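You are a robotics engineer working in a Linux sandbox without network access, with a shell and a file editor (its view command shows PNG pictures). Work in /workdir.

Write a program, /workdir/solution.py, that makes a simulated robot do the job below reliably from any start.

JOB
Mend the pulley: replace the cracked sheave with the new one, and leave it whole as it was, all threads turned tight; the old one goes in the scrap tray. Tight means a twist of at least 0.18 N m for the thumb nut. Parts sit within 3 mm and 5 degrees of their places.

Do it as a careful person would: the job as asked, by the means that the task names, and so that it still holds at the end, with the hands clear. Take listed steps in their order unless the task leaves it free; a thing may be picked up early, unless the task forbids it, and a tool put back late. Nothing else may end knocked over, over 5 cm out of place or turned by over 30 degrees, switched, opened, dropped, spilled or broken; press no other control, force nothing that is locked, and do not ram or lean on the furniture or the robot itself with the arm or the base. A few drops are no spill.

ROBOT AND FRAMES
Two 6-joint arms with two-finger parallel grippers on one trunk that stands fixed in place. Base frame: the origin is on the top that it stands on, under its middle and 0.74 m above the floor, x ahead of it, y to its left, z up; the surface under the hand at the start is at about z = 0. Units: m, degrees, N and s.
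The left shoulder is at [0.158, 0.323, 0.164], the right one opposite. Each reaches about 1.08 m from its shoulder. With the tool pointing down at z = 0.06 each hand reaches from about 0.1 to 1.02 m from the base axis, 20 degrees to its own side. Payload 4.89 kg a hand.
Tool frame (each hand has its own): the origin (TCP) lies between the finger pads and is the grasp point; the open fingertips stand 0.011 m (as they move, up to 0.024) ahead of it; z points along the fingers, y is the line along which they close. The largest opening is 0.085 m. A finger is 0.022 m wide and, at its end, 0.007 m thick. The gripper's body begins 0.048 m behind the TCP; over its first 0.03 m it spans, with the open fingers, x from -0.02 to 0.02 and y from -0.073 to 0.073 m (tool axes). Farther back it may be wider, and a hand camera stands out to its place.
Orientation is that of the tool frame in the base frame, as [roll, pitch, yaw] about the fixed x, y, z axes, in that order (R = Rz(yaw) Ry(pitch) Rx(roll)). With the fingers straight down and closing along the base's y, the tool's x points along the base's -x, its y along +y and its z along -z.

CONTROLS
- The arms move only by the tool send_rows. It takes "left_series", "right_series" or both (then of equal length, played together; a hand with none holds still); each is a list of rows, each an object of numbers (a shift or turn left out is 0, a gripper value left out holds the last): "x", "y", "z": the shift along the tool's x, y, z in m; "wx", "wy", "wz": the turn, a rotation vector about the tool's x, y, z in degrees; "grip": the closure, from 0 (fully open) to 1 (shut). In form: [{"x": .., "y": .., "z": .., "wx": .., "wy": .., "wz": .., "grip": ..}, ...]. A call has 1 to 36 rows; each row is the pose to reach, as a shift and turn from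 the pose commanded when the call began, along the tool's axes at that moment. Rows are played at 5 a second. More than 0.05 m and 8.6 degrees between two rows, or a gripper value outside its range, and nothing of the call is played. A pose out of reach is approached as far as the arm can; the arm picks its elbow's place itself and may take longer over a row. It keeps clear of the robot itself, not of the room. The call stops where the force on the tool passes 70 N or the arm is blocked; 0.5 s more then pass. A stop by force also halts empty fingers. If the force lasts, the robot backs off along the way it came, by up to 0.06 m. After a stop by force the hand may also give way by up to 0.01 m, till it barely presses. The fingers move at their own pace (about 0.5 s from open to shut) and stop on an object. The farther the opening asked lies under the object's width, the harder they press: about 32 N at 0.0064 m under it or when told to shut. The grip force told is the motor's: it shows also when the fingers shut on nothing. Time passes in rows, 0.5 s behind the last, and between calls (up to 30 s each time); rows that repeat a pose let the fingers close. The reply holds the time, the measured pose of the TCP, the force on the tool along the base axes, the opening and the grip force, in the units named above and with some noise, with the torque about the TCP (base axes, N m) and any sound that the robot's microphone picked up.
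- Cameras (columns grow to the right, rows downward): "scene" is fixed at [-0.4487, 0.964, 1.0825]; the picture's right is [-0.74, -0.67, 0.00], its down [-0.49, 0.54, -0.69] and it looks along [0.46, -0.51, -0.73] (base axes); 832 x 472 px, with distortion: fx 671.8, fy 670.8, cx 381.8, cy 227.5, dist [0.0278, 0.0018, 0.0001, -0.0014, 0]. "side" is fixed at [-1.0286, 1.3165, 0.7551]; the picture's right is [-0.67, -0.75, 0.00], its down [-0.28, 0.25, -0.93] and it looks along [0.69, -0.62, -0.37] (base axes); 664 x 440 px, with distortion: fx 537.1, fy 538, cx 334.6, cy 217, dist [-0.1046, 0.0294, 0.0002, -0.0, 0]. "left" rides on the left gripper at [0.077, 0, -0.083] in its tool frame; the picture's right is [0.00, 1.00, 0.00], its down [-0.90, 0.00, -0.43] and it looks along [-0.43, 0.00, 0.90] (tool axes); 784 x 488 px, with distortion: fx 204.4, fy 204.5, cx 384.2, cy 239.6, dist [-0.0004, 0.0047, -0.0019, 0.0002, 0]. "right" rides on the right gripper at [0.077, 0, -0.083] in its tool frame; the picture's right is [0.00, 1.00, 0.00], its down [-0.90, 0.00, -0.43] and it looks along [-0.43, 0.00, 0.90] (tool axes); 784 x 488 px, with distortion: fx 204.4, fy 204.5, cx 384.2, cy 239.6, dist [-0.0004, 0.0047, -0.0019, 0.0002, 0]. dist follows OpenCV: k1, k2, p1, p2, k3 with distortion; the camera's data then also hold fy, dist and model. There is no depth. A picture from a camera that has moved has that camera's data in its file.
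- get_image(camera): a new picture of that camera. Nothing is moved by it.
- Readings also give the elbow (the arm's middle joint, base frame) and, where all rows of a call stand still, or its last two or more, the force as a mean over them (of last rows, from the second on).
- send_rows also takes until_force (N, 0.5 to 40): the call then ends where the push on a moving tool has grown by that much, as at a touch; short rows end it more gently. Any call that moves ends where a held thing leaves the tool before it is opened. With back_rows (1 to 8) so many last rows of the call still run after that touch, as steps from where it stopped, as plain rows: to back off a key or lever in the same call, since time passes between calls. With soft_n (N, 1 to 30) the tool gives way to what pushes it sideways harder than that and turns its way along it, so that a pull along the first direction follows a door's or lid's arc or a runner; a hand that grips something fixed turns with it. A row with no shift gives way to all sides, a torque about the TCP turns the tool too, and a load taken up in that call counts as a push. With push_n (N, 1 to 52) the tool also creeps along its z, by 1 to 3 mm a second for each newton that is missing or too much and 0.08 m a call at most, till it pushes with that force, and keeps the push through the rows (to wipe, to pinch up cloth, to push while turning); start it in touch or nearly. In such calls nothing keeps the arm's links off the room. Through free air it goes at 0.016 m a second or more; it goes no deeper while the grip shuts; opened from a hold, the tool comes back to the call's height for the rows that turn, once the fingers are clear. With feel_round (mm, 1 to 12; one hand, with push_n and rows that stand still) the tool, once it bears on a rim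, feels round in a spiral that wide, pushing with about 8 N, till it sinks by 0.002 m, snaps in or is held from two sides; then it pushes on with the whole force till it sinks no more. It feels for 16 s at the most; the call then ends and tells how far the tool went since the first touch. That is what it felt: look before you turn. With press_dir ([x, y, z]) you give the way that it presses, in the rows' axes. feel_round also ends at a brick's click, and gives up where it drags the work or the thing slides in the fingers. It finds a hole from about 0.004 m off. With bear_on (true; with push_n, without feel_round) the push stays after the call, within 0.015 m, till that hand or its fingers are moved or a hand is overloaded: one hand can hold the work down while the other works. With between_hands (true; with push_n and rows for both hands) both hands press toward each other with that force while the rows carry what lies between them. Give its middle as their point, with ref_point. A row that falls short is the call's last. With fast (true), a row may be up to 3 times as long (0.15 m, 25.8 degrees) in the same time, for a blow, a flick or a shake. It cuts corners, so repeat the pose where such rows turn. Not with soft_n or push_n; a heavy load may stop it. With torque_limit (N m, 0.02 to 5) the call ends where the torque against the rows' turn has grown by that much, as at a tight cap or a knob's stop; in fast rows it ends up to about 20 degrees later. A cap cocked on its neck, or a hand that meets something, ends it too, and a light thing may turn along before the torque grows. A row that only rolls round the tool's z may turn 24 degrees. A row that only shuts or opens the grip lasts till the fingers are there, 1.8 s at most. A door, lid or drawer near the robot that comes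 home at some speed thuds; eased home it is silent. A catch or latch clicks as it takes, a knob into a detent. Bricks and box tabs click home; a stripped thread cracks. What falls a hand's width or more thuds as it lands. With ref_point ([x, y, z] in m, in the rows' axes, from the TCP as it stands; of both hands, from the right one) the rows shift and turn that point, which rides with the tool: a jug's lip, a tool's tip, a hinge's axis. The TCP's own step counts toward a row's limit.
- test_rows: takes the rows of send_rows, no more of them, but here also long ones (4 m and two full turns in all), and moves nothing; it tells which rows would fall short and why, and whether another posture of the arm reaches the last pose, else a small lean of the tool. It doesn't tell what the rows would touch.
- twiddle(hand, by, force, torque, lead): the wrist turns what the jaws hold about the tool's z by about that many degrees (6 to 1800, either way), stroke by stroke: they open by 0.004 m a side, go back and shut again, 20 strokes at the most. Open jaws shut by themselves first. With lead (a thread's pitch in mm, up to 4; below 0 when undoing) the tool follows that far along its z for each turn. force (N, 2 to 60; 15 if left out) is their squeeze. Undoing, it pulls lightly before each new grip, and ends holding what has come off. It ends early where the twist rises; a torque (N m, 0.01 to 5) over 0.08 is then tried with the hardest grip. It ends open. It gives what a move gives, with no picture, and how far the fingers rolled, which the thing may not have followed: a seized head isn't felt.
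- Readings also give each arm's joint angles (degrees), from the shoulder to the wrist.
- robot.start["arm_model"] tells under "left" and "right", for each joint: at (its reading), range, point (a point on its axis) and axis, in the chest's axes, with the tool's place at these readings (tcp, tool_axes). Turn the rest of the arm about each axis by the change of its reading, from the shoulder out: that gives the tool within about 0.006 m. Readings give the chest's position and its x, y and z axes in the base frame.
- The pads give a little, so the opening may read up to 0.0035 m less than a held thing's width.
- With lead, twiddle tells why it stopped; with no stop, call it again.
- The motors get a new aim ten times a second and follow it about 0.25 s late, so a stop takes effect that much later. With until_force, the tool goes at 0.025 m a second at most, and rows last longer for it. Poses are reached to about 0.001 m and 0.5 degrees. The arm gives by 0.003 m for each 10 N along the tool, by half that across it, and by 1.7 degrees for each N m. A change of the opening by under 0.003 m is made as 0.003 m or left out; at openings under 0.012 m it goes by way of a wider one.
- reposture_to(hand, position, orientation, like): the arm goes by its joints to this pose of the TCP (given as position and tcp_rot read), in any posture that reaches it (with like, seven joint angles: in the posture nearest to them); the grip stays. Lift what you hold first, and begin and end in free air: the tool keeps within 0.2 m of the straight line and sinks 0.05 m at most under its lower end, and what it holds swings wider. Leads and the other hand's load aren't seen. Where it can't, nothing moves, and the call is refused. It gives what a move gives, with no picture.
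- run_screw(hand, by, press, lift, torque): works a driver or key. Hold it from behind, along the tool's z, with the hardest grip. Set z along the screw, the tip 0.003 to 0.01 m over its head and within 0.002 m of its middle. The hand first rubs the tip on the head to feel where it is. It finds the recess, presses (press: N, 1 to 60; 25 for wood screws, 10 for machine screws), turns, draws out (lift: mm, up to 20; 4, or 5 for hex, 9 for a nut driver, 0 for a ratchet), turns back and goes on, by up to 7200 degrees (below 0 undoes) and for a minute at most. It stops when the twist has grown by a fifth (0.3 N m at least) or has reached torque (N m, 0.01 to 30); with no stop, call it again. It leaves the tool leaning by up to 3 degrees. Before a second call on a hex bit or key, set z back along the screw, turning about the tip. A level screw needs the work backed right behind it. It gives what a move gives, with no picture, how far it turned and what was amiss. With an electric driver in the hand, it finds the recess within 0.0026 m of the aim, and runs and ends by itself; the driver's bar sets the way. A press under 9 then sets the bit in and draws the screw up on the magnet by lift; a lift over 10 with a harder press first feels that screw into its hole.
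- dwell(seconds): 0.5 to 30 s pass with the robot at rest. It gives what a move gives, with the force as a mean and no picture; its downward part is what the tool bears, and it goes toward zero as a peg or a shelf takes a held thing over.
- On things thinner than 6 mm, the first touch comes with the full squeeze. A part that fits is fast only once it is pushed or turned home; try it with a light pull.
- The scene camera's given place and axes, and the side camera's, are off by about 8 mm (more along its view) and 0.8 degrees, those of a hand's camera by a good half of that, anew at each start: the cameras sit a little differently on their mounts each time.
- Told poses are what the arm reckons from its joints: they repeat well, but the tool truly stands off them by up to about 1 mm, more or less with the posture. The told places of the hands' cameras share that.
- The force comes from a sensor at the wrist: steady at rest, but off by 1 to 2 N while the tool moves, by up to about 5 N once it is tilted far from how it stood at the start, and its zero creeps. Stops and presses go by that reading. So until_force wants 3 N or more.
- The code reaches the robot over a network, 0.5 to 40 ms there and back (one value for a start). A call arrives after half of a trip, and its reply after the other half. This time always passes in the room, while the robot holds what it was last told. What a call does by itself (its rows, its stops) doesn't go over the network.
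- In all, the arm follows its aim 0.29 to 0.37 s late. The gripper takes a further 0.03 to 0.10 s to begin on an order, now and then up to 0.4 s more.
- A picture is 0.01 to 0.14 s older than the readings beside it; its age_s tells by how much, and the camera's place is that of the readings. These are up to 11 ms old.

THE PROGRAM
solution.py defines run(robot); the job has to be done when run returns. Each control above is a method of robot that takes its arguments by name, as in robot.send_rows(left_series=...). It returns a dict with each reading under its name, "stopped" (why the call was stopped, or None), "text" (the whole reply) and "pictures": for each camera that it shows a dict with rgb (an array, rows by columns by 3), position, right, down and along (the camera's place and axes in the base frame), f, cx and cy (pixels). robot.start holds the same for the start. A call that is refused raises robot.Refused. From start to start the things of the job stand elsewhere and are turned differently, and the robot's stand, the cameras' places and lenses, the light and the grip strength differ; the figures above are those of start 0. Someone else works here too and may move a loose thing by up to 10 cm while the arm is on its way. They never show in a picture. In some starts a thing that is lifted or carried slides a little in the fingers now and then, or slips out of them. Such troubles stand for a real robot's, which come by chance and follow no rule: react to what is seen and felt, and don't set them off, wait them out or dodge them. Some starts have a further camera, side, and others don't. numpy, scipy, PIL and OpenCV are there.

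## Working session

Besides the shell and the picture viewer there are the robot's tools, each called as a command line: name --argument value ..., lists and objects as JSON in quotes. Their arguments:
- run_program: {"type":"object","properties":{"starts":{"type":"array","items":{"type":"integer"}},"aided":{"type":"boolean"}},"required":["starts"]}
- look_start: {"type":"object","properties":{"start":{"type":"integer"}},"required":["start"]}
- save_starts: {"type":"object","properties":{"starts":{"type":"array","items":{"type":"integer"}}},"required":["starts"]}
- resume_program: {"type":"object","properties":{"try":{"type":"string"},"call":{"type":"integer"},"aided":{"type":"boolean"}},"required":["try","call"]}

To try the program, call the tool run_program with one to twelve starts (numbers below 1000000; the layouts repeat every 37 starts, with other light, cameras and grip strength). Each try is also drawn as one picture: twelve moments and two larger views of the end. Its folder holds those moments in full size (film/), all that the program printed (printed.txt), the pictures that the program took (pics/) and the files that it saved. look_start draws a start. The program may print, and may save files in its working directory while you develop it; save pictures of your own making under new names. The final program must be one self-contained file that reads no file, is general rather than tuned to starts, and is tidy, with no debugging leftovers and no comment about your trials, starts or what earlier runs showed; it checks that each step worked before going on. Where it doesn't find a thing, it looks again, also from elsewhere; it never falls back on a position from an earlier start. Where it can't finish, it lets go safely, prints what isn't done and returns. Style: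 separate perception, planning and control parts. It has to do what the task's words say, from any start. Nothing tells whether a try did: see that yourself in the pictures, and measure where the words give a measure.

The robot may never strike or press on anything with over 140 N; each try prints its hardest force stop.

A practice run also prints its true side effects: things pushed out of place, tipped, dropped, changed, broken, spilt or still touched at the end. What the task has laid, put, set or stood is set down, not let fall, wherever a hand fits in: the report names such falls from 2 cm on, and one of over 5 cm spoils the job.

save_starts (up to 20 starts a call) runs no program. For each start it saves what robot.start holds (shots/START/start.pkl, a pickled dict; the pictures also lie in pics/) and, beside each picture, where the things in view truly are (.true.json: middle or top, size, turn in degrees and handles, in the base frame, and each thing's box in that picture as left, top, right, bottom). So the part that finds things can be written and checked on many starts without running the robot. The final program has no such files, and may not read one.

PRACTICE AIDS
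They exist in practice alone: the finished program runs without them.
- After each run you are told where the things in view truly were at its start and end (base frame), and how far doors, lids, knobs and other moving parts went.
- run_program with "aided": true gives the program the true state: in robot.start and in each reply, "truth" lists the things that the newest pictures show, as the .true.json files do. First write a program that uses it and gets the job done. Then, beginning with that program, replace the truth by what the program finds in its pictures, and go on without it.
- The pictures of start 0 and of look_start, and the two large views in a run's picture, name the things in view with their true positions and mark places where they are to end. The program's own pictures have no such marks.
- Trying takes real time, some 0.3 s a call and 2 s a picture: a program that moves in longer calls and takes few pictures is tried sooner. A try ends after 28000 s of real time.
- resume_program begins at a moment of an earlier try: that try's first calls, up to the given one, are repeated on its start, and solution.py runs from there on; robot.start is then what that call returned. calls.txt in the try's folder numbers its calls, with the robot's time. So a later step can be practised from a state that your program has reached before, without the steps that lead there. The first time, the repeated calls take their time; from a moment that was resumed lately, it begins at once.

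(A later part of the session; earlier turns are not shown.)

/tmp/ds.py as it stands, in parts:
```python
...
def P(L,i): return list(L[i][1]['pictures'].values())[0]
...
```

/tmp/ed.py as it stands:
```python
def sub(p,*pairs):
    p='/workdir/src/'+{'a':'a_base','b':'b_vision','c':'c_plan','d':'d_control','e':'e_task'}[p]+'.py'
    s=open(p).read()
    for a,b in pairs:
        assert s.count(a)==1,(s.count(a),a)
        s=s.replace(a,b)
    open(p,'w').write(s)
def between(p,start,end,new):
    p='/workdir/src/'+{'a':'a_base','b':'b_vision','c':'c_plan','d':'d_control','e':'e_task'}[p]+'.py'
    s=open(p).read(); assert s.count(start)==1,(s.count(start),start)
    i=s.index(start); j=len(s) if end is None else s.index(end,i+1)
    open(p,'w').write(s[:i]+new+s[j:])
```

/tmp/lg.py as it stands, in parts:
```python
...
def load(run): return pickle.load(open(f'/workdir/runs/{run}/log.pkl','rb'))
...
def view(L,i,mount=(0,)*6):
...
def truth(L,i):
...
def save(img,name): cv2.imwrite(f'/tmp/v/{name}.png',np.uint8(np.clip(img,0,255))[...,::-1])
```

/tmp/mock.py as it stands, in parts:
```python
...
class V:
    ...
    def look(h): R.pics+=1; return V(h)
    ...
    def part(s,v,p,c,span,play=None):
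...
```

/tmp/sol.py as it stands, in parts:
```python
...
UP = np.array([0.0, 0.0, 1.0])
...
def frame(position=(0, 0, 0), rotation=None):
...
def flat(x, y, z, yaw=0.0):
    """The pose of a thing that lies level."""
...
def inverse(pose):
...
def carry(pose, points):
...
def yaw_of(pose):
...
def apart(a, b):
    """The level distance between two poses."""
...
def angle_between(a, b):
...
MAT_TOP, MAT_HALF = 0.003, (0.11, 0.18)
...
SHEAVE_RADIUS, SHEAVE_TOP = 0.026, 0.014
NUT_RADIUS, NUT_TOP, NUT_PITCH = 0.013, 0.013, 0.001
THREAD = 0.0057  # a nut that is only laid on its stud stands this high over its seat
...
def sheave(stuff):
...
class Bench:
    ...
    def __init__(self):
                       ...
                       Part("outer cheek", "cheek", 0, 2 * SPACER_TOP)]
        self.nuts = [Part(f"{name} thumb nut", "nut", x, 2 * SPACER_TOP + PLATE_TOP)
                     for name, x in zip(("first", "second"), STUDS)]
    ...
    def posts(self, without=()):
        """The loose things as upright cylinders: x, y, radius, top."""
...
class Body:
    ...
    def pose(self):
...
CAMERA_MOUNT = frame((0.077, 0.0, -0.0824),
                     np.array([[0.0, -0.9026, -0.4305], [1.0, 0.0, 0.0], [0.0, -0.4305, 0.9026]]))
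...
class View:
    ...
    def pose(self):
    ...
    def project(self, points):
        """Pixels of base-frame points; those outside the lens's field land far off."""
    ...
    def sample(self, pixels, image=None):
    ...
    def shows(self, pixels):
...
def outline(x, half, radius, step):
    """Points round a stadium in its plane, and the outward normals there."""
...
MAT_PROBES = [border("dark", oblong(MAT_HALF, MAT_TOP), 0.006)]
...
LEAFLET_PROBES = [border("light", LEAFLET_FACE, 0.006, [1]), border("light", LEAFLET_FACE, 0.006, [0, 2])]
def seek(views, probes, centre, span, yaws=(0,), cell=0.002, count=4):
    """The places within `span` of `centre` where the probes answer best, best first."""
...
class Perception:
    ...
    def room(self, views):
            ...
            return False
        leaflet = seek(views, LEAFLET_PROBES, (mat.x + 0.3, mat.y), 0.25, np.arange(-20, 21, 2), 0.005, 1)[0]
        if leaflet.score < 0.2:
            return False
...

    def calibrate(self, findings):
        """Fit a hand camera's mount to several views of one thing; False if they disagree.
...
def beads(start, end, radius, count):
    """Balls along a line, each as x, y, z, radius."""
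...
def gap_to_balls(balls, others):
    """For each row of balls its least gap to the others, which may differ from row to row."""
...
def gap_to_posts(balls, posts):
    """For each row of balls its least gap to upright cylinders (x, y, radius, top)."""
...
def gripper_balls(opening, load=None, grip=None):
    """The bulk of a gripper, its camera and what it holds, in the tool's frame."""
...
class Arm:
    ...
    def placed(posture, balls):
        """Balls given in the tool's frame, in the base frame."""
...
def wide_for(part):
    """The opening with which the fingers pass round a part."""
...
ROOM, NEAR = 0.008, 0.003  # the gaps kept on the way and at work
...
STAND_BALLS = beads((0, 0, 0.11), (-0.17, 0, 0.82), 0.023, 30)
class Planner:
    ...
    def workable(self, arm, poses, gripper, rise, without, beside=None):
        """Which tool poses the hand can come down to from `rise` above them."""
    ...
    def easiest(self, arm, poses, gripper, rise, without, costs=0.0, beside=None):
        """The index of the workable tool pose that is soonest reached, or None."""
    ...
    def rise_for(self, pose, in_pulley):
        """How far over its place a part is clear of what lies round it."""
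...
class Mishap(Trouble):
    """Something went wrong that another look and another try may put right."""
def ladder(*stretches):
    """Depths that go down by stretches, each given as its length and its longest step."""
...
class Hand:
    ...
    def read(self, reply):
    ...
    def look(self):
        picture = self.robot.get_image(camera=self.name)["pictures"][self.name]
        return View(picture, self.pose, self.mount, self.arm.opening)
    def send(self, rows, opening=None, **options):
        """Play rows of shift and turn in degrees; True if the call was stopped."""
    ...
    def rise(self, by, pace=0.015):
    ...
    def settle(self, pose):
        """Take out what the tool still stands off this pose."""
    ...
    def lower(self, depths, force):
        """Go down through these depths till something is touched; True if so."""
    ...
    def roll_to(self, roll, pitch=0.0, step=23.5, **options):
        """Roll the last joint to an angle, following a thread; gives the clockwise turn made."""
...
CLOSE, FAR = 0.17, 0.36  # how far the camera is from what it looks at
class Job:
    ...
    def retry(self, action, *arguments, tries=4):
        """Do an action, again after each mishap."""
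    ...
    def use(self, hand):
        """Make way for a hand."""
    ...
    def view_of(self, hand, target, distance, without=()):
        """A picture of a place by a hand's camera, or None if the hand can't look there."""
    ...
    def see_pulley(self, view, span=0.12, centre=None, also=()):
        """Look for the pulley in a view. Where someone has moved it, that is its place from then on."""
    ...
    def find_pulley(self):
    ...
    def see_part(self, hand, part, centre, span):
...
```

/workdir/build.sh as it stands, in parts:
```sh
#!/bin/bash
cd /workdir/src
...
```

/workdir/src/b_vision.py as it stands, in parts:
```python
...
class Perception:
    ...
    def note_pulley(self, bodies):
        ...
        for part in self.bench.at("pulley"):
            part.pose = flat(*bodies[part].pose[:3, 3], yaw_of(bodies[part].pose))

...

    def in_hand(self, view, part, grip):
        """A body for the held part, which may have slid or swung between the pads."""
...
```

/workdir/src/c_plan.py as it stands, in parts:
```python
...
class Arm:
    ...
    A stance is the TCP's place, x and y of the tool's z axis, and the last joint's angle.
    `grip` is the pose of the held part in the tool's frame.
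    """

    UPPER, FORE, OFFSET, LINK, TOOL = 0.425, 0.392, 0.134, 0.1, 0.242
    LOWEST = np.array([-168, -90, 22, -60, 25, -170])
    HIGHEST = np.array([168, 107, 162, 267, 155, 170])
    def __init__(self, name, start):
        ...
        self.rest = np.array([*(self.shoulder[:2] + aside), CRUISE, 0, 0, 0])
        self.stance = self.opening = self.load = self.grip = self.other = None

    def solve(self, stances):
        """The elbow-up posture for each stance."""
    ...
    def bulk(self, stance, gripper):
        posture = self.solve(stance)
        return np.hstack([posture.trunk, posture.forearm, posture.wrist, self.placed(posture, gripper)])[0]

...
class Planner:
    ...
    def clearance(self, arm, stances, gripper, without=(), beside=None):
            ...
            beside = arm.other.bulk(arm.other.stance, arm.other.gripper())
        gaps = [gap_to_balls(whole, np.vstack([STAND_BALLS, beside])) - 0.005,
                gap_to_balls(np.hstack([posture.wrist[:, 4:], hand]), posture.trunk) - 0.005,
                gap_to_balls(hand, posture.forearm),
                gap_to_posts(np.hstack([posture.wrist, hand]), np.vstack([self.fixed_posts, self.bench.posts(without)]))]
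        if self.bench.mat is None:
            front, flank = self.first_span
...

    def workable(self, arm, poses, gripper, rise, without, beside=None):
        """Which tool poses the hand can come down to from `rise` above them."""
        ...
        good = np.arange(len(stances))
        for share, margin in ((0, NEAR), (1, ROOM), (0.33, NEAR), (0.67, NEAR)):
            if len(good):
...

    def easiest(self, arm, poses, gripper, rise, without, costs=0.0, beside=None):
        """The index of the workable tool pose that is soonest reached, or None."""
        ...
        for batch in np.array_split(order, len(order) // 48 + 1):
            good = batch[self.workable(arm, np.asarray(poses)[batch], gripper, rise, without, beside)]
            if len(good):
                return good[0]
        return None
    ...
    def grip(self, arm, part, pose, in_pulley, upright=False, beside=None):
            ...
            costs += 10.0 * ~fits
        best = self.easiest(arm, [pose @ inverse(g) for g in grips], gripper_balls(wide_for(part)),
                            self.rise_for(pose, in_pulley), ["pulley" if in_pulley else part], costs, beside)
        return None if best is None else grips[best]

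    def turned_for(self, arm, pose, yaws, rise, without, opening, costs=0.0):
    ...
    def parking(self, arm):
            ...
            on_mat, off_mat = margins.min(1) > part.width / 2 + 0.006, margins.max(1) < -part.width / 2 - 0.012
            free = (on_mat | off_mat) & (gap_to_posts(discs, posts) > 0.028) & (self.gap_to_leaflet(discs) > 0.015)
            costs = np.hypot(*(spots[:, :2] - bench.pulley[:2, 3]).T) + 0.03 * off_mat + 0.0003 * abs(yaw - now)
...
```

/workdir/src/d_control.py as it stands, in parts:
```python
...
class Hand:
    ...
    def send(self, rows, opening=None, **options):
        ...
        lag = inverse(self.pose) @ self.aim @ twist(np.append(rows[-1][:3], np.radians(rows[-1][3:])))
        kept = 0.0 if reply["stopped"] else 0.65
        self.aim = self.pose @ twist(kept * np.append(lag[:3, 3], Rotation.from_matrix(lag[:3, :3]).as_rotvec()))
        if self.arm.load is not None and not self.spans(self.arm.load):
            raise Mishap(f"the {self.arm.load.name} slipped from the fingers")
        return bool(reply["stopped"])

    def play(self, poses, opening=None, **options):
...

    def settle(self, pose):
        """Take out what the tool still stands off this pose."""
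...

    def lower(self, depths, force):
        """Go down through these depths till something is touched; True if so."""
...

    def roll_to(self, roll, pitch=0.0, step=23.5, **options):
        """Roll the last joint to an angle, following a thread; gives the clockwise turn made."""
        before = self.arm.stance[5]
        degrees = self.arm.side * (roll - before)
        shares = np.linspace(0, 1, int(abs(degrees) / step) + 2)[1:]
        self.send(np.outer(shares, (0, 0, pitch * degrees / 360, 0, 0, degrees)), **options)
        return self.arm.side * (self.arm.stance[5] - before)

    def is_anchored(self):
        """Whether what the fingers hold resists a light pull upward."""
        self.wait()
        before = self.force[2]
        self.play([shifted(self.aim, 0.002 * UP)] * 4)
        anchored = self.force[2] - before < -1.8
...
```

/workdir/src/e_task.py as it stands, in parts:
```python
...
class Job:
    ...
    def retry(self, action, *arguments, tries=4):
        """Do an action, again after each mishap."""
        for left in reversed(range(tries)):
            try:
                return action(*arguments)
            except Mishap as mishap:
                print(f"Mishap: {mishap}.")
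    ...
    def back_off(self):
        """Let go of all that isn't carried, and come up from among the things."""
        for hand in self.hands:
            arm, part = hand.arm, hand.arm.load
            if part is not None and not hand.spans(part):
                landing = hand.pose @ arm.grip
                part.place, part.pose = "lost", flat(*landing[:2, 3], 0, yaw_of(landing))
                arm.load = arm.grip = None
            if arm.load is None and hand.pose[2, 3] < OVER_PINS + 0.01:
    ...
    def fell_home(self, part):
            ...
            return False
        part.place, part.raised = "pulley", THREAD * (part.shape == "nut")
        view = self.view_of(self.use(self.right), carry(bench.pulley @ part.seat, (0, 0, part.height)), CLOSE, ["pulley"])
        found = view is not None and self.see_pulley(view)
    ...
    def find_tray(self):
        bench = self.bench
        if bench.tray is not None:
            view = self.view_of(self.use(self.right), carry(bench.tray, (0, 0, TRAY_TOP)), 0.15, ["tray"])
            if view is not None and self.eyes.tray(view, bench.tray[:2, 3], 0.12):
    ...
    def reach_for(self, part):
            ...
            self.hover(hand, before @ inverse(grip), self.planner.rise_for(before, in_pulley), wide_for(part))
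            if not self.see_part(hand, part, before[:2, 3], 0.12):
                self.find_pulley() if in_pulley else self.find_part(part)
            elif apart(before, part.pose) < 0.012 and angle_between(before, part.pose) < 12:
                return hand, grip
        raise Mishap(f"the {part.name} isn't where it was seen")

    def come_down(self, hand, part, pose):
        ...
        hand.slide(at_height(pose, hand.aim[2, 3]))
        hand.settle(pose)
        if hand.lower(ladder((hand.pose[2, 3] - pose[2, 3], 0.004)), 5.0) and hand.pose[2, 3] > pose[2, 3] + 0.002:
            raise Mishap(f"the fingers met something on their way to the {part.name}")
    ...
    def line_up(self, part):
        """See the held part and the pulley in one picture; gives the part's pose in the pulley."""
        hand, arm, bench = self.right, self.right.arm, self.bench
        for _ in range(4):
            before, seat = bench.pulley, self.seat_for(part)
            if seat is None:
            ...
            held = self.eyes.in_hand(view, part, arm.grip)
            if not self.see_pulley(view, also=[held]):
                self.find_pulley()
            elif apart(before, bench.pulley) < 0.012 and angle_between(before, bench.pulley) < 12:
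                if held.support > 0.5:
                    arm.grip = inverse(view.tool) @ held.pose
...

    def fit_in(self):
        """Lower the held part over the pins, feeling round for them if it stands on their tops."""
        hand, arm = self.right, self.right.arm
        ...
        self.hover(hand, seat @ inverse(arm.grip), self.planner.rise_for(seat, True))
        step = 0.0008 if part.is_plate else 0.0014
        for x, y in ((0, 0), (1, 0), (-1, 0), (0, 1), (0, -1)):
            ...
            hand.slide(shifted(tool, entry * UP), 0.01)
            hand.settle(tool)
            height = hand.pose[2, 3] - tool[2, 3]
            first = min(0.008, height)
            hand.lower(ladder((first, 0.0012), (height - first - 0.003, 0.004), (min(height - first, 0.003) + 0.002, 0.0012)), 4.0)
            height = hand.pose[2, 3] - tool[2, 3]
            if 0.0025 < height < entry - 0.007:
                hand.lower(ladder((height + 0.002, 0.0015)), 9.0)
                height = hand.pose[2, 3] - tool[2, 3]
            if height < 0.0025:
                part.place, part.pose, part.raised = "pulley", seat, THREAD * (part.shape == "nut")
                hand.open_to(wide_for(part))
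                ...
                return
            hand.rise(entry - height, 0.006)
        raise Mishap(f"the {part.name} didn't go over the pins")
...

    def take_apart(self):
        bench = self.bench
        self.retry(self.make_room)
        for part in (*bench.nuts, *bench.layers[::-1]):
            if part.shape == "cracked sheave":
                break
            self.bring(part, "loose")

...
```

View /tmp/v/a.png

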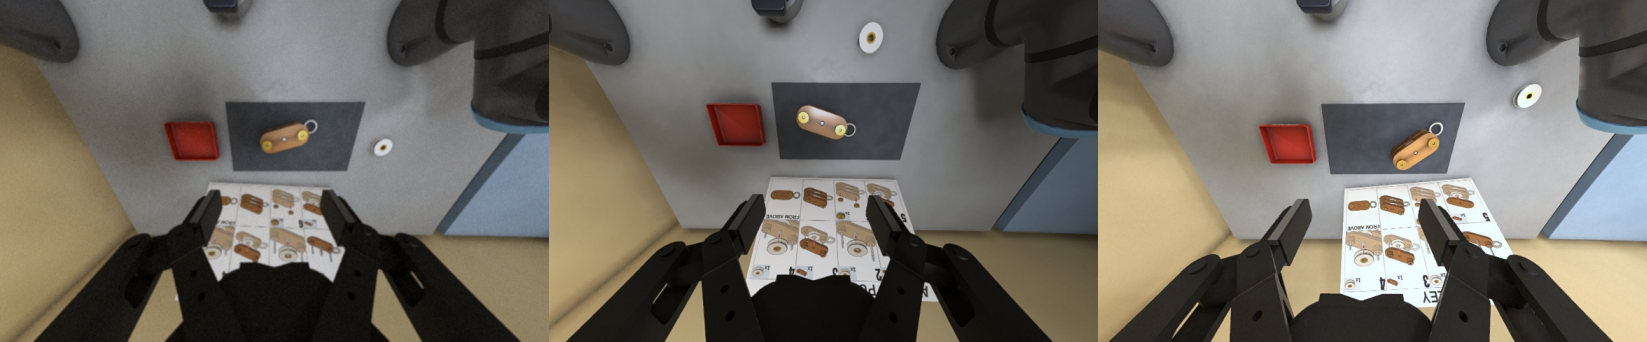

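```bash
cd /tmp; python3 - <<'E'
from lg import *
lay=pickle.load(open('/tmp/lay.pkl','rb'))
a=np.array([(l['leaflet'][0]-l['tray'][0],l['leaflet'][1]-l['tray'][1]-.28,l['leaflet'][2],l['tray'][0],l['tray'][1]) for l in lay.values() if l['leaflet'] and l['tray']]); print(len(a),a.min(0),a.max(0))
from ed import *
sub('b',('''        leaflet = seek(views, LEAFLET_PROBES, (mat.x + 0.3, mat.y), 0.25, np.arange(-20, 21, 2), 0.005, 1)[0]
''','''        beyond = (mat.x + MAT_HALF[0] + 0.15, mat.y)
        leaflet = seek(views, LEAFLET_PROBES, beyond, 0.13, np.arange(-12, 13, 2), 0.005, 1)[0]
'''))
for run in ('010_start10','010_start2','010_start5'):
    L=load(run); i=next(i for i,(n,_) in enumerate(L) if n=='get_image'); v=view(L,i)
    mat=seek([v], MAT_PROBES, (0.25, 0.1), 0.24, np.arange(-12, 13, 2), 0.004, 1)[0]
    print([np.round(s,3) for s in seek([v], LEAFLET_PROBES, (mat.x + 0.26, mat.y), 0.13, np.arange(-12, 13, 2), 0.005, 2)], [(t['centre'],t['yaw']) for t in truth(L,i) if t['name']=='leaflet'])
L=load('010_start10'); v=view(L,351); 
print([l for l in open('/workdir/runs/010_start10/trace.txt') if l.startswith('    calibrate')])
ims=[]
for i in (351,353,355):
    if L[i][0]=='get_image':
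        v=view(L,i); t=[t for t in truth(L,i) if t['name']=='thumb nut' and t['centre'][2]<.03][0]; x,y=v.project(np.array(t['centre'])).astype(int)
        ims.append(cv2.resize(v.image[y-50:y+50,x-50:x+50],None,fx=4,fy=4,interpolation=cv2.INTER_CUBIC))
save(np.hstack(ims),'a')
E
```

```text
36 [  0.224  -0.122 -12.      0.117  -0.24 ] [ 0.294  0.134  9.     0.317 -0.14 ]
[array([ 0.429,  0.474,  0.083, -4.   ]), array([ 0.415,  0.469,  0.058, -4.   ])] [([0.57, 0.08, 0.133], -93.0)]
[array([0.465, 0.445, 0.13 , 0.   ]), array([0.438, 0.445, 0.105, 0.   ])] [([0.534, 0.131, 0.133], -91.0)]
[array([0.575, 0.468, 0.206, 6.   ]), array([0.493, 0.463, 0.226, 6.   ])] [([0.552, 0.222, 0.133], -85.0)]
['    calibrate True [-1.91  3.18 -2.88 -0.13  0.15  0.11]\n']
```

View /tmp/v/a.png

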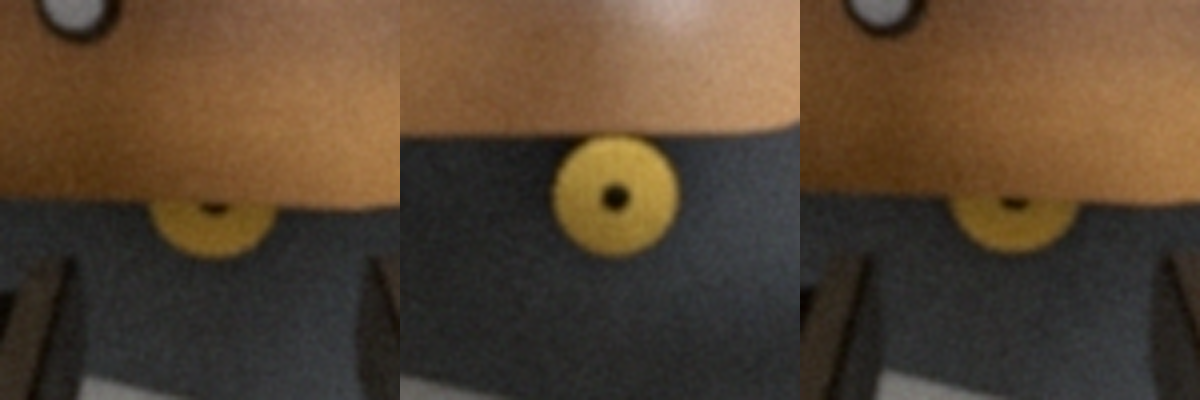

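```bash
cd /tmp; python3 - <<'E'
from ed import *
sub('b',('''(mat.x + MAT_HALF[0] + 0.15, mat.y)''','''(mat.x + MAT_HALF[0] + 0.165, mat.y)'''),('beyond, 0.13, np.arange(-12, 13, 2)','beyond, 0.15, np.arange(-14, 15, 2)'),
('''    def in_hand(self, view, part, grip):''','''    def is_discoloured(self, view, sheave):
        """Whether a sheave's face has the cracked one's dull yellow instead of white."""
        ring, _ = outline(0, 0, 0.018, 0.003)
        pixels = view.project(carry(sheave.pose, ring + SHEAVE_TOP * UP))[None]
        colours = view.sample(pixels)[view.shows(pixels)]
        return len(colours) > 10 and np.median(colours[:, 2] / (colours[:, 1] + 1)) < 0.7

    def in_hand(self, view, part, grip):'''))
sub('c',
('''    `grip` is the pose of the held part in the tool's frame.
''','''    `grip` is the pose of the held part in the tool's frame, and `caution` a further gap to
    be kept from the robot itself.
'''),
('''        self.stance = self.opening = self.load = self.grip = self.other = None
''','''        self.stance = self.opening = self.load = self.grip = self.other = None
        self.caution = 0.0
'''),
('''    LOWEST = np.array''','''    KEPT_OFF = (0, 0, 0, 0.024)  # the robot keeps its hands this far from its shoulders and upper arms
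    LOWEST = np.array'''),
('''        return np.hstack([posture.trunk, posture.forearm, posture.wrist, self.placed(posture, gripper)])[0]''',
'''        return np.hstack([posture.trunk + self.KEPT_OFF, posture.forearm, posture.wrist, self.placed(posture, gripper)])[0]'''),
('''        gaps = [gap_to_balls(whole, np.vstack([STAND_BALLS, beside])) - 0.005,
                gap_to_balls(np.hstack([posture.wrist[:, 4:], hand]), posture.trunk) - 0.005,
                gap_to_balls(hand, posture.forearm),
                gap_to_posts(np.hstack([posture.wrist, hand]), np.vstack([self.fixed_posts, self.bench.posts(without)]))]
''','''        own = [gap_to_balls(whole, np.vstack([STAND_BALLS, beside])) - 0.005,
               gap_to_balls(np.hstack([posture.wrist[:, 4:], hand]), posture.trunk + arm.KEPT_OFF),
               gap_to_balls(hand, posture.forearm)]
        gaps = [np.min(own, 0) - arm.caution,
                gap_to_posts(np.hstack([posture.wrist, hand]), np.vstack([self.fixed_posts, self.bench.posts(without)]))]
'''),
('''    def workable(self, arm, poses, gripper, rise, without, beside=None):''','''    def workable(self, arm, poses, gripper, rise, without, beside=None, near=NEAR):'''),
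('''((0, NEAR), (1, ROOM), (0.33, NEAR), (0.67, NEAR))''','''((0, near), (1, ROOM), (0.33, near), (0.67, near))'''),
('''    def easiest(self, arm, poses, gripper, rise, without, costs=0.0, beside=None):''','''    def easiest(self, arm, poses, gripper, rise, without, costs=0.0, beside=None, near=NEAR):'''),
('''gripper, rise, without, beside)]
            if len(good):
                return good[0]''','''gripper, rise, without, beside, near)]
            if len(good):
                return good[0]'''),
('''        best = self.easiest(arm, [pose @ inverse(g) for g in grips], gripper_balls(wide_for(part)),
                            self.rise_for(pose, in_pulley), ["pulley" if in_pulley else part], costs, beside)
        return None if best is None else grips[best]
''','''        tools, rise = np.array([pose @ inverse(g) for g in grips]), self.rise_for(pose, in_pulley)
        without = ["pulley" if in_pulley else part]
        sights = beads(tools[:, :3] @ CAMERA_MOUNT[:, 3] + rise * UP, carry(pose, part.height * UP), NUT_RADIUS, 12)
        costs += 0.3 * (gap_to_posts(sights, np.vstack([self.fixed_posts, self.bench.posts(without)])) < 0)
        for near in (NEAR,) if upright or in_pulley else (NEAR, -0.002):
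            best = self.easiest(arm, tools, gripper_balls(wide_for(part)), rise, without, costs, beside, near)
            if best is not None:
                return grips[best]
        return None
'''),
('''(gap_to_posts(discs, posts) > 0.028)''','''(gap_to_posts(discs, posts) > 0.032)'''),
)
sub('d',
('''        kept = 0.0 if reply["stopped"] else 0.65
''','''        short = any("out of reach" in key for key in reply)
        kept = 0.0 if short or reply["stopped"] else 0.65
'''),
('''        return bool(reply["stopped"])
''','''        if short:
            self.arm.caution = min(self.arm.caution + 0.007, 0.021)
            raise Mishap(f"the {self.name} hand fell short")
        return bool(reply["stopped"])
'''))
between('d','    def settle(self, pose):','    def lower(','')
between('d','    def roll_to(self','    def is_anchored','''    def roll_to(self, roll, pitch=0.0, step=23.5, **options):
        """Roll the last joint to an angle; gives the clockwise turn made.

        On a thread the hand follows its pitch and bears down, so that the work doesn't turn along.
        """
        before = self.arm.stance[5]
        degrees = self.arm.side * (roll - before)
        shares = np.linspace(0, 1, int(abs(degrees) / step) + 2)
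        rows = np.outer(shares, (0, 0, pitch * degrees / 360, 0, 0, degrees))
        self.send(np.vstack([rows + (0, 0, 0.0018, 0, 0, 0), rows[-1]]) if pitch else rows[1:], **options)
        return self.arm.side * (self.arm.stance[5] - before)

''')
sub('e',
('''        for left in reversed(range(tries)):
            try:
                return action(*arguments)
''','''        for hand in self.hands:
            hand.arm.caution = 0.0
        for left in reversed(range(tries)):
            try:
                return action(*arguments)
'''),
('''        hand.settle(pose)
        if hand.lower''','''        if hand.lower'''),
('''        bench = self.bench
        for _ in range(5):
            in_pulley, before''','''        confirmed = False
        for _ in range(5):
            in_pulley, before'''),
('''            if not self.see_part(hand, part, before[:2, 3], 0.12):
                self.find_pulley() if in_pulley else self.find_part(part)
            elif apart(before, part.pose) < 0.012 and angle_between(before, part.pose) < 12:
                return hand, grip
''','''            if not self.see_part(hand, part, before[:2, 3], 0.12) and not confirmed:
                self.find_pulley() if in_pulley else self.find_part(part)
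                confirmed = apart(before, part.pose) < 0.004
            elif apart(before, part.pose) < 0.012 and angle_between(before, part.pose) < 12:
                return hand, grip
'''),
('''        hand, arm, bench = self.right, self.right.arm, self.bench
        for _ in range(4):''','''        hand, arm, bench = self.right, self.right.arm, self.bench
        confirmed = False
        for _ in range(4):'''),
('''            if not self.see_pulley(view, also=[held]):
                self.find_pulley()
''','''            if not self.see_pulley(view, also=[held]) and not confirmed:
                self.find_pulley()
                confirmed = apart(before, bench.pulley) < 0.004
'''),
('held.support > 0.5','held.support > 0.45'),
('''            hand.settle(tool)
            height = hand.pose[2, 3] - tool[2, 3]
            first = min(0.008, height)
            hand.lower(ladder((first, 0.0012), (height - first - 0.003, 0.004), (min(height - first, 0.003) + 0.002, 0.0012)), 4.0)
            height = hand.pose[2, 3] - tool[2, 3]
            if 0.0025 < height < entry - 0.007:
                hand.lower(ladder((height + 0.002, 0.0015)), 9.0)
                height = hand.pose[2, 3] - tool[2, 3]
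            if height < 0.0025:
''','''            height = self.push_down(hand, tool)
            if height < 0.0022:
'''),
('''    def fit_in(self):
''','''    def push_down(self, hand, tool):
        """Lower a held part toward a tool pose, pushing past the pins' chamfers; gives the height left."""
        for force, beyond in ((10.0, 0.0015), (16.0, 0.004), (16.0, 0.004)):
            way = hand.aim[2, 3] - tool[2, 3] + beyond
            ends = min(0.008, way), min(0.005, max(way - 0.008, 0))
            if way > 0.0005:
                hand.lower(ladder((ends[0], 0.0015), (way - sum(ends), 0.004), (ends[1], 0.0015)), force)
            if hand.pose[2, 3] - tool[2, 3] < 0.0022:
                break
        return hand.pose[2, 3] - tool[2, 3]

    def fit_in(self):
'''),
('''            hand.rise(entry - height, 0.006)''','''            hand.rise(tool[2, 3] + entry - hand.aim[2, 3], 0.006)'''),
('step = 0.0008 if part.is_plate else 0.0014','step = 0.0012 if part.is_plate else 0.0018'),
('''        for part in (*bench.nuts, *bench.layers[::-1]):
            if part.shape == "cracked sheave":
                break
''','''        for part in (*bench.nuts, *bench.layers[::-1]):
            if "sheave" in part.shape and self.retry(self.is_cracked, part):
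                break
'''),
('''    def take_apart(self):
''','''    def is_cracked(self, sheave):
        """Look at the uppermost sheave in the pulley, and note if it is the one to be changed."""
        bench = self.bench
        if sheave.shape == "sheave":
            hand, _ = self.reach_for(sheave)
            if self.eyes.is_discoloured(hand.look(), sheave):
                bench.layers[0].shape, sheave.shape, bench.spare.seat = "sheave", "cracked sheave", sheave.seat
        return sheave.shape == "cracked sheave"

    def take_apart(self):
'''),
)
sub('b',('''            part.pose = flat(*bodies[part].pose[:3, 3], yaw_of(bodies[part].pose))''','''            part.pose = flat(*bodies[part].pose[:3, 3], yaw_of(bodies[part].pose))'''))
sub('e',('''part.place, part.pose, part.raised = "pulley", seat, THREAD * (part.shape == "nut")''','''part.place, part.raised = "pulley", THREAD * (part.shape == "nut")
                part.pose = flat(*seat[:3, 3], yaw_of(self.bench.pulley))'''))
E
cd /workdir; ./build.sh; cat /tmp/mock.py | head -80; cat /tmp/allmock.sh
```

```text
import os; os.environ['OPENBLAS_NUM_THREADS']='1'
from ds import *
import time,traceback,io,contextlib
LAY=pickle.load(open('/tmp/lay.pkl','rb'))
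class Refused(Exception): pass
class Mock:
    Refused=Refused
    def __init__(s,i):
        s.start,_=shot(i); s.pose={h:toolpose(s.start,h) for h in('left','right')}; s.op={'left':.085,'right':.085}; s.calls=0; s.rows=0; s.pics=0; s.width=0
    def send_rows(s,left_series=None,right_series=None,**k):
        h='left' if left_series else 'right'; rows=left_series or right_series
        assert 1<=len(rows)<=36,len(rows)
        prev=np.eye(4); s.calls+=1; s.rows+=len(rows); stopped=None
        for r in rows:
            d=twist(np.array([r['x'],r['y'],r['z'],*np.radians([r['wx'],r['wy'],r['wz']])]))
            only=abs(r['wx'])+abs(r['wy'])+abs(r['x'])+abs(r['y'])<1e-9
            assert np.linalg.norm(d[:3,3]-prev[:3,3])<=0.05 and angle_between(prev,d)<=(24 if only else 8.6),(r,angle_between(prev,d)); prev=d
            if 'grip' in r: s.op[h]=0.085*(1-r['grip']) or s.width
        s.pose[h]=s.pose[h]@prev
        if k.get('until_force')==4.0 : 
            stopped='force'; s.pose[h]=shifted(s.pose[h],0.002*UP)
        return {'stopped':stopped,h+'_position':s.pose[h][:3,3],h+'_tcp_rot':Rotation.from_matrix(s.pose[h][:3,:3]).as_euler('xyz',degrees=True),h+'_contact_force':[0,0,0],h+'_ft_torque':[0,0,0],h+'_opening':s.op[h]}
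class V:
    def __init__(s,h): s.tool=h.pose; s.mount=h.mount
def run_mock(i,tweak=None,verbose=False):
    lay=dict(LAY[i]); 
    if tweak: tweak(lay)
    R=Mock(i); log=[]
    tray=lay['tray'] or (0.117,-0.19,0)
    def look(h): R.pics+=1; return V(h)
    sol.Hand.look=look; sol.Job.fixed_views=lambda s:[]
    def shut(h,part): R.width=part.width; h.send(np.zeros((1,6)),0.0); return True
    sol.Hand.shut_on=shut
    sol.Hand.is_anchored=lambda h: job.bench.spare.place=='pulley'
    cnt=itertools.count()
    sol.Hand.twist_about=lambda h,c: 0.03*next(cnt)
    def room(s,v):
        s.bench.mat=flat(tray[0],tray[1]+0.28,0,0); lf=lay['leaflet']; s.bench.leaflet=flat(lf[0],lf[1],0,lf[2])@frame((-0.097,0,0)); return True
    def pulley(s,v,c,span,play=None,also=()):
        p=s.bench.pulley if s.bench.pulley is not None else flat(*lay['pulley'][:2],0.003,lay['pulley'][2])
        b=s.stack(p); s.note_pulley(b)
        for x in b.values(): x.support=1
        return b,[]
    def ftray(s,v,c,span): s.bench.tray=flat(tray[0],tray[1],0,90); return True
    def part(s,v,p,c,span,play=None):
        if p.pose is None: p.pose=flat(*lay['spare'],0,90)
        return {p:None},[]
    P=sol.Perception; P.room=room; P.pulley=pulley; P.tray=ftray; P.part=part; P.calibrate=lambda s,f:True
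    P.sightings=lambda s,v,p,c,span:[Sighting(.9,*lay['spare'],90)]
    P.in_hand=lambda s,v,p,g: Body(p.shape,g,FIXED)
    job=Job(R)
    for name in('park','slide_pulley'):
        def wrapf(f,name=name):
            def g(*a):
                if name=='park':
                    p=a[0].arm.load; tilt=np.degrees(np.arccos(-a[0].arm.grip[2,2]-1e-12)); r=f(*a); log.append(f"{a[0].name[0]}:{p.name[:3]}{'(%.0f)'%tilt if tilt>1 else ''} {apart(p.pose,job.bench.pulley)*100:.0f}")
                else:
                    b=job.bench.pulley; r=f(*a); log.append('SLIDE %s %.0f %s'%(np.round(a[0][:2,3]-b[:2,3],3),yaw_of(inverse(b)@a[0]),r))
                return r
            return g
        setattr(job,name,wrapf(getattr(job,name)))
    t=time.process_time(); out=io.StringIO()
    try:
        with contextlib.redirect_stdout(out):
            for n,st in job.steps(): st()
            job.leave()
        res='ok'
    except Trouble as e:
        res='FAIL '+n+': '+str(e)
        if verbose: traceback.print_exc()
    print(i,res,'calls',R.calls,'rows',R.rows,'pics',R.pics,'cpu %.0f'%(time.process_time()-t),'|',', '.join(log),[l for l in out.getvalue().split('\n') if 'Mis' in l][:2] or '',flush=True)
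    return job
if __name__=='__main__':
    for i in (map(int,sys.argv[1:]) if len(sys.argv)>1 else range(37)): run_mock(i,verbose=len(sys.argv)==2)
cd /tmp; (timeout 560 python3 mock.py $(seq 0 2 36) > m0.txt 2>&1 &  timeout 560 python3 mock.py $(seq 1 2 35) > m1.txt 2>&1; wait); sort -n m0.txt m1.txt | cut -c1-230 | sed 's/calls //; s/rows //; s/pics //'
```

```bash
cd /tmp; python3 - <<'E'
from ed import *
sub('e',('''            hand, _ = self.reach_for(sheave)
            if self.eyes.is_discoloured(hand.look(), sheave):
''','''            view = self.view_of(self.use(self.right), carry(bench.pulley @ sheave.seat, SHEAVE_TOP * UP), CLOSE, ["pulley"])
            if view is not None and self.see_pulley(view) and self.eyes.is_discoloured(view, sheave):
'''))
s=open('/tmp/mock.py').read().replace("P.in_hand=","P.is_discoloured=lambda *a:False\n    P.in_hand="); open('/tmp/mock.py','w').write(s)
E
cd /workdir; ./build.sh; bash /tmp/allmock.sh | cut -c1-170
```

```text
0 ok 353 2361 36 cpu 12 | l:new(35) 13, r:fir 8, r:sec 13, r:out 27, r:upp 33, r:mid 35 
1 ok 334 2103 33 cpu 5 | SLIDE [ 0.015 -0.   ] 0 True, r:fir 9, r:sec 10, r:out 23, r:upp 16, r:mid 33 
2 ok 311 1989 31 cpu 4 | r:fir 8, r:sec 8, r:out 14, r:upp 16, r:mid 29 
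3 ok 327 2053 32 cpu 4 | r:new(35) 9, r:fir 8, r:sec 10, r:out 15, r:upp 14, r:mid 20 
4 ok 331 2164 32 cpu 4 | r:new(35) 11, r:fir 8, r:sec 8, r:out 16, r:upp 11, r:mid 21 
5 ok 339 2156 36 cpu 5 | l:new(25) 9, r:fir 8, r:sec 10, r:out 16, r:upp 17, r:mid 15 
6 ok 336 2160 36 cpu 5 | l:new(15) 9, r:fir 8, r:sec 10, r:out 18, r:upp 13, r:mid 25 
7 ok 324 2055 32 cpu 4 | r:new(35) 9, r:fir 8, r:sec 10, r:out 13, r:upp 15, r:mid 20 
8 ok 327 2077 32 cpu 4 | r:new(15) 9, r:fir 9, r:sec 10, r:out 12, r:upp 15, r:mid 20 
9 ok 315 1969 31 cpu 4 | r:fir 8, r:sec 8, r:out 14, r:upp 10, r:mid 19 
10 ok 318 1987 31 cpu 4 | r:fir 7, r:sec 7, r:out 14, r:upp 11, r:mid 15 
11 ok 323 2050 32 cpu 4 | r:new(15) 9, r:fir 9, r:sec 10, r:out 16, r:upp 17, r:mid 21 
12 ok 331 2067 32 cpu 4 | r:new(15) 9, r:fir 8, r:sec 9, r:out 16, r:upp 17, r:mid 25 
13 ok 339 2192 36 cpu 5 | l:new(25) 11, r:fir 8, r:sec 8, r:out 18, r:upp 14, r:mid 28 
14 ok 326 2042 32 cpu 4 | r:new(15) 9, r:fir 8, r:sec 9, r:out 18, r:upp 16, r:mid 19 
15 ok 344 2099 35 cpu 9 | SLIDE [-0. -0.] 30 True, r:fir 8, r:sec 8, r:out 16, r:upp 17, r:mid 34, SLIDE [0. 0.] -30 True 
16 ok 326 2048 32 cpu 4 | r:new(35) 9, r:fir 8, r:sec 10, r:out 15, r:upp 15, r:mid 20 
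17 ok 343 2174 36 cpu 5 | l:new(35) 9, r:fir 8, r:sec 10, r:out 16, r:upp 15, r:mid 18 
18 ok 313 2028 31 cpu 4 | r:fir 8, r:sec 8, r:out 25, r:upp 11, r:mid 24 
19 ok 330 2022 32 cpu 4 | r:new(15) 9, r:fir 7, r:sec 9, r:out 15, r:upp 15, r:mid 17 
20 ok 329 2034 32 cpu 4 | r:new(15) 9, r:fir 8, r:sec 9, r:out 16, r:upp 13, r:mid 20 
21 ok 322 2074 32 cpu 4 | r:new(15) 10, r:fir 8, r:sec 9, r:out 17, r:upp 21, r:mid 27 
22 ok 350 2237 36 cpu 5 | r:new(25) 10, SLIDE [0.03 0.06] -0 True, r:fir 9, r:sec 12, r:out 30, r:upp 23, r:mid 35, SLIDE [-0.03 -0.06] -0 True 
23 ok 331 2062 32 cpu 4 | r:new(15) 9, r:fir 8, r:sec 9, r:out 16, r:upp 17, r:mid 19 
24 ok 325 2019 32 cpu 4 | r:new(25) 9, r:fir 9, r:sec 10, r:out 15, r:upp 17, r:mid 18 
25 ok 334 2145 36 cpu 5 | l:new(15) 9, r:fir 10, r:sec 10, r:out 18, r:upp 19, r:mid 23 
26 ok 321 1998 31 cpu 4 | r:fir 7, r:sec 8, r:out 13, r:upp 15, r:mid 16 
27 ok 326 2068 32 cpu 4 | r:new(35) 9, r:fir 8, r:sec 9, r:out 20, r:upp 13, r:mid 21 
28 ok 332 2088 32 cpu 4 | r:new(25) 9, r:fir 8, r:sec 9, r:out 20, r:upp 12, r:mid 23 
29 ok 324 2113 32 cpu 4 | r:new(35) 9, r:fir 8, r:sec 10, r:out 17, r:upp 18, r:mid 26 
30 ok 353 2415 36 cpu 13 | l:new(25) 10, r:fir 8, r:sec 10, r:out 33, r:upp 14, r:mid 42 
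31 ok 330 2064 32 cpu 4 | r:new(15) 11, r:fir 7, r:sec 8, r:out 16, r:upp 16, r:mid 19 
32 ok 337 2155 36 cpu 5 | l:new(25) 9, r:fir 7, r:sec 10, r:out 16, r:upp 17, r:mid 18 
33 ok 325 2032 32 cpu 4 | r:new(15) 9, r:fir 9, r:sec 10, r:out 17, r:upp 13, r:mid 21 
34 ok 316 2073 31 cpu 4 | r:fir 8, r:sec 10, r:out 17, r:upp 14, r:mid 16 
35 ok 330 2073 32 cpu 4 | r:new(15) 9, r:fir 8, r:sec 10, r:out 15, r:upp 12, r:mid 16 
36 ok 335 2193 36 cpu 5 | l:new(25) 9, r:fir 9, r:sec 10, r:out 18, r:upp 18, r:mid 19 
```

```bash
cd /workdir; ./build.sh dev
```

```text
(no output)
```

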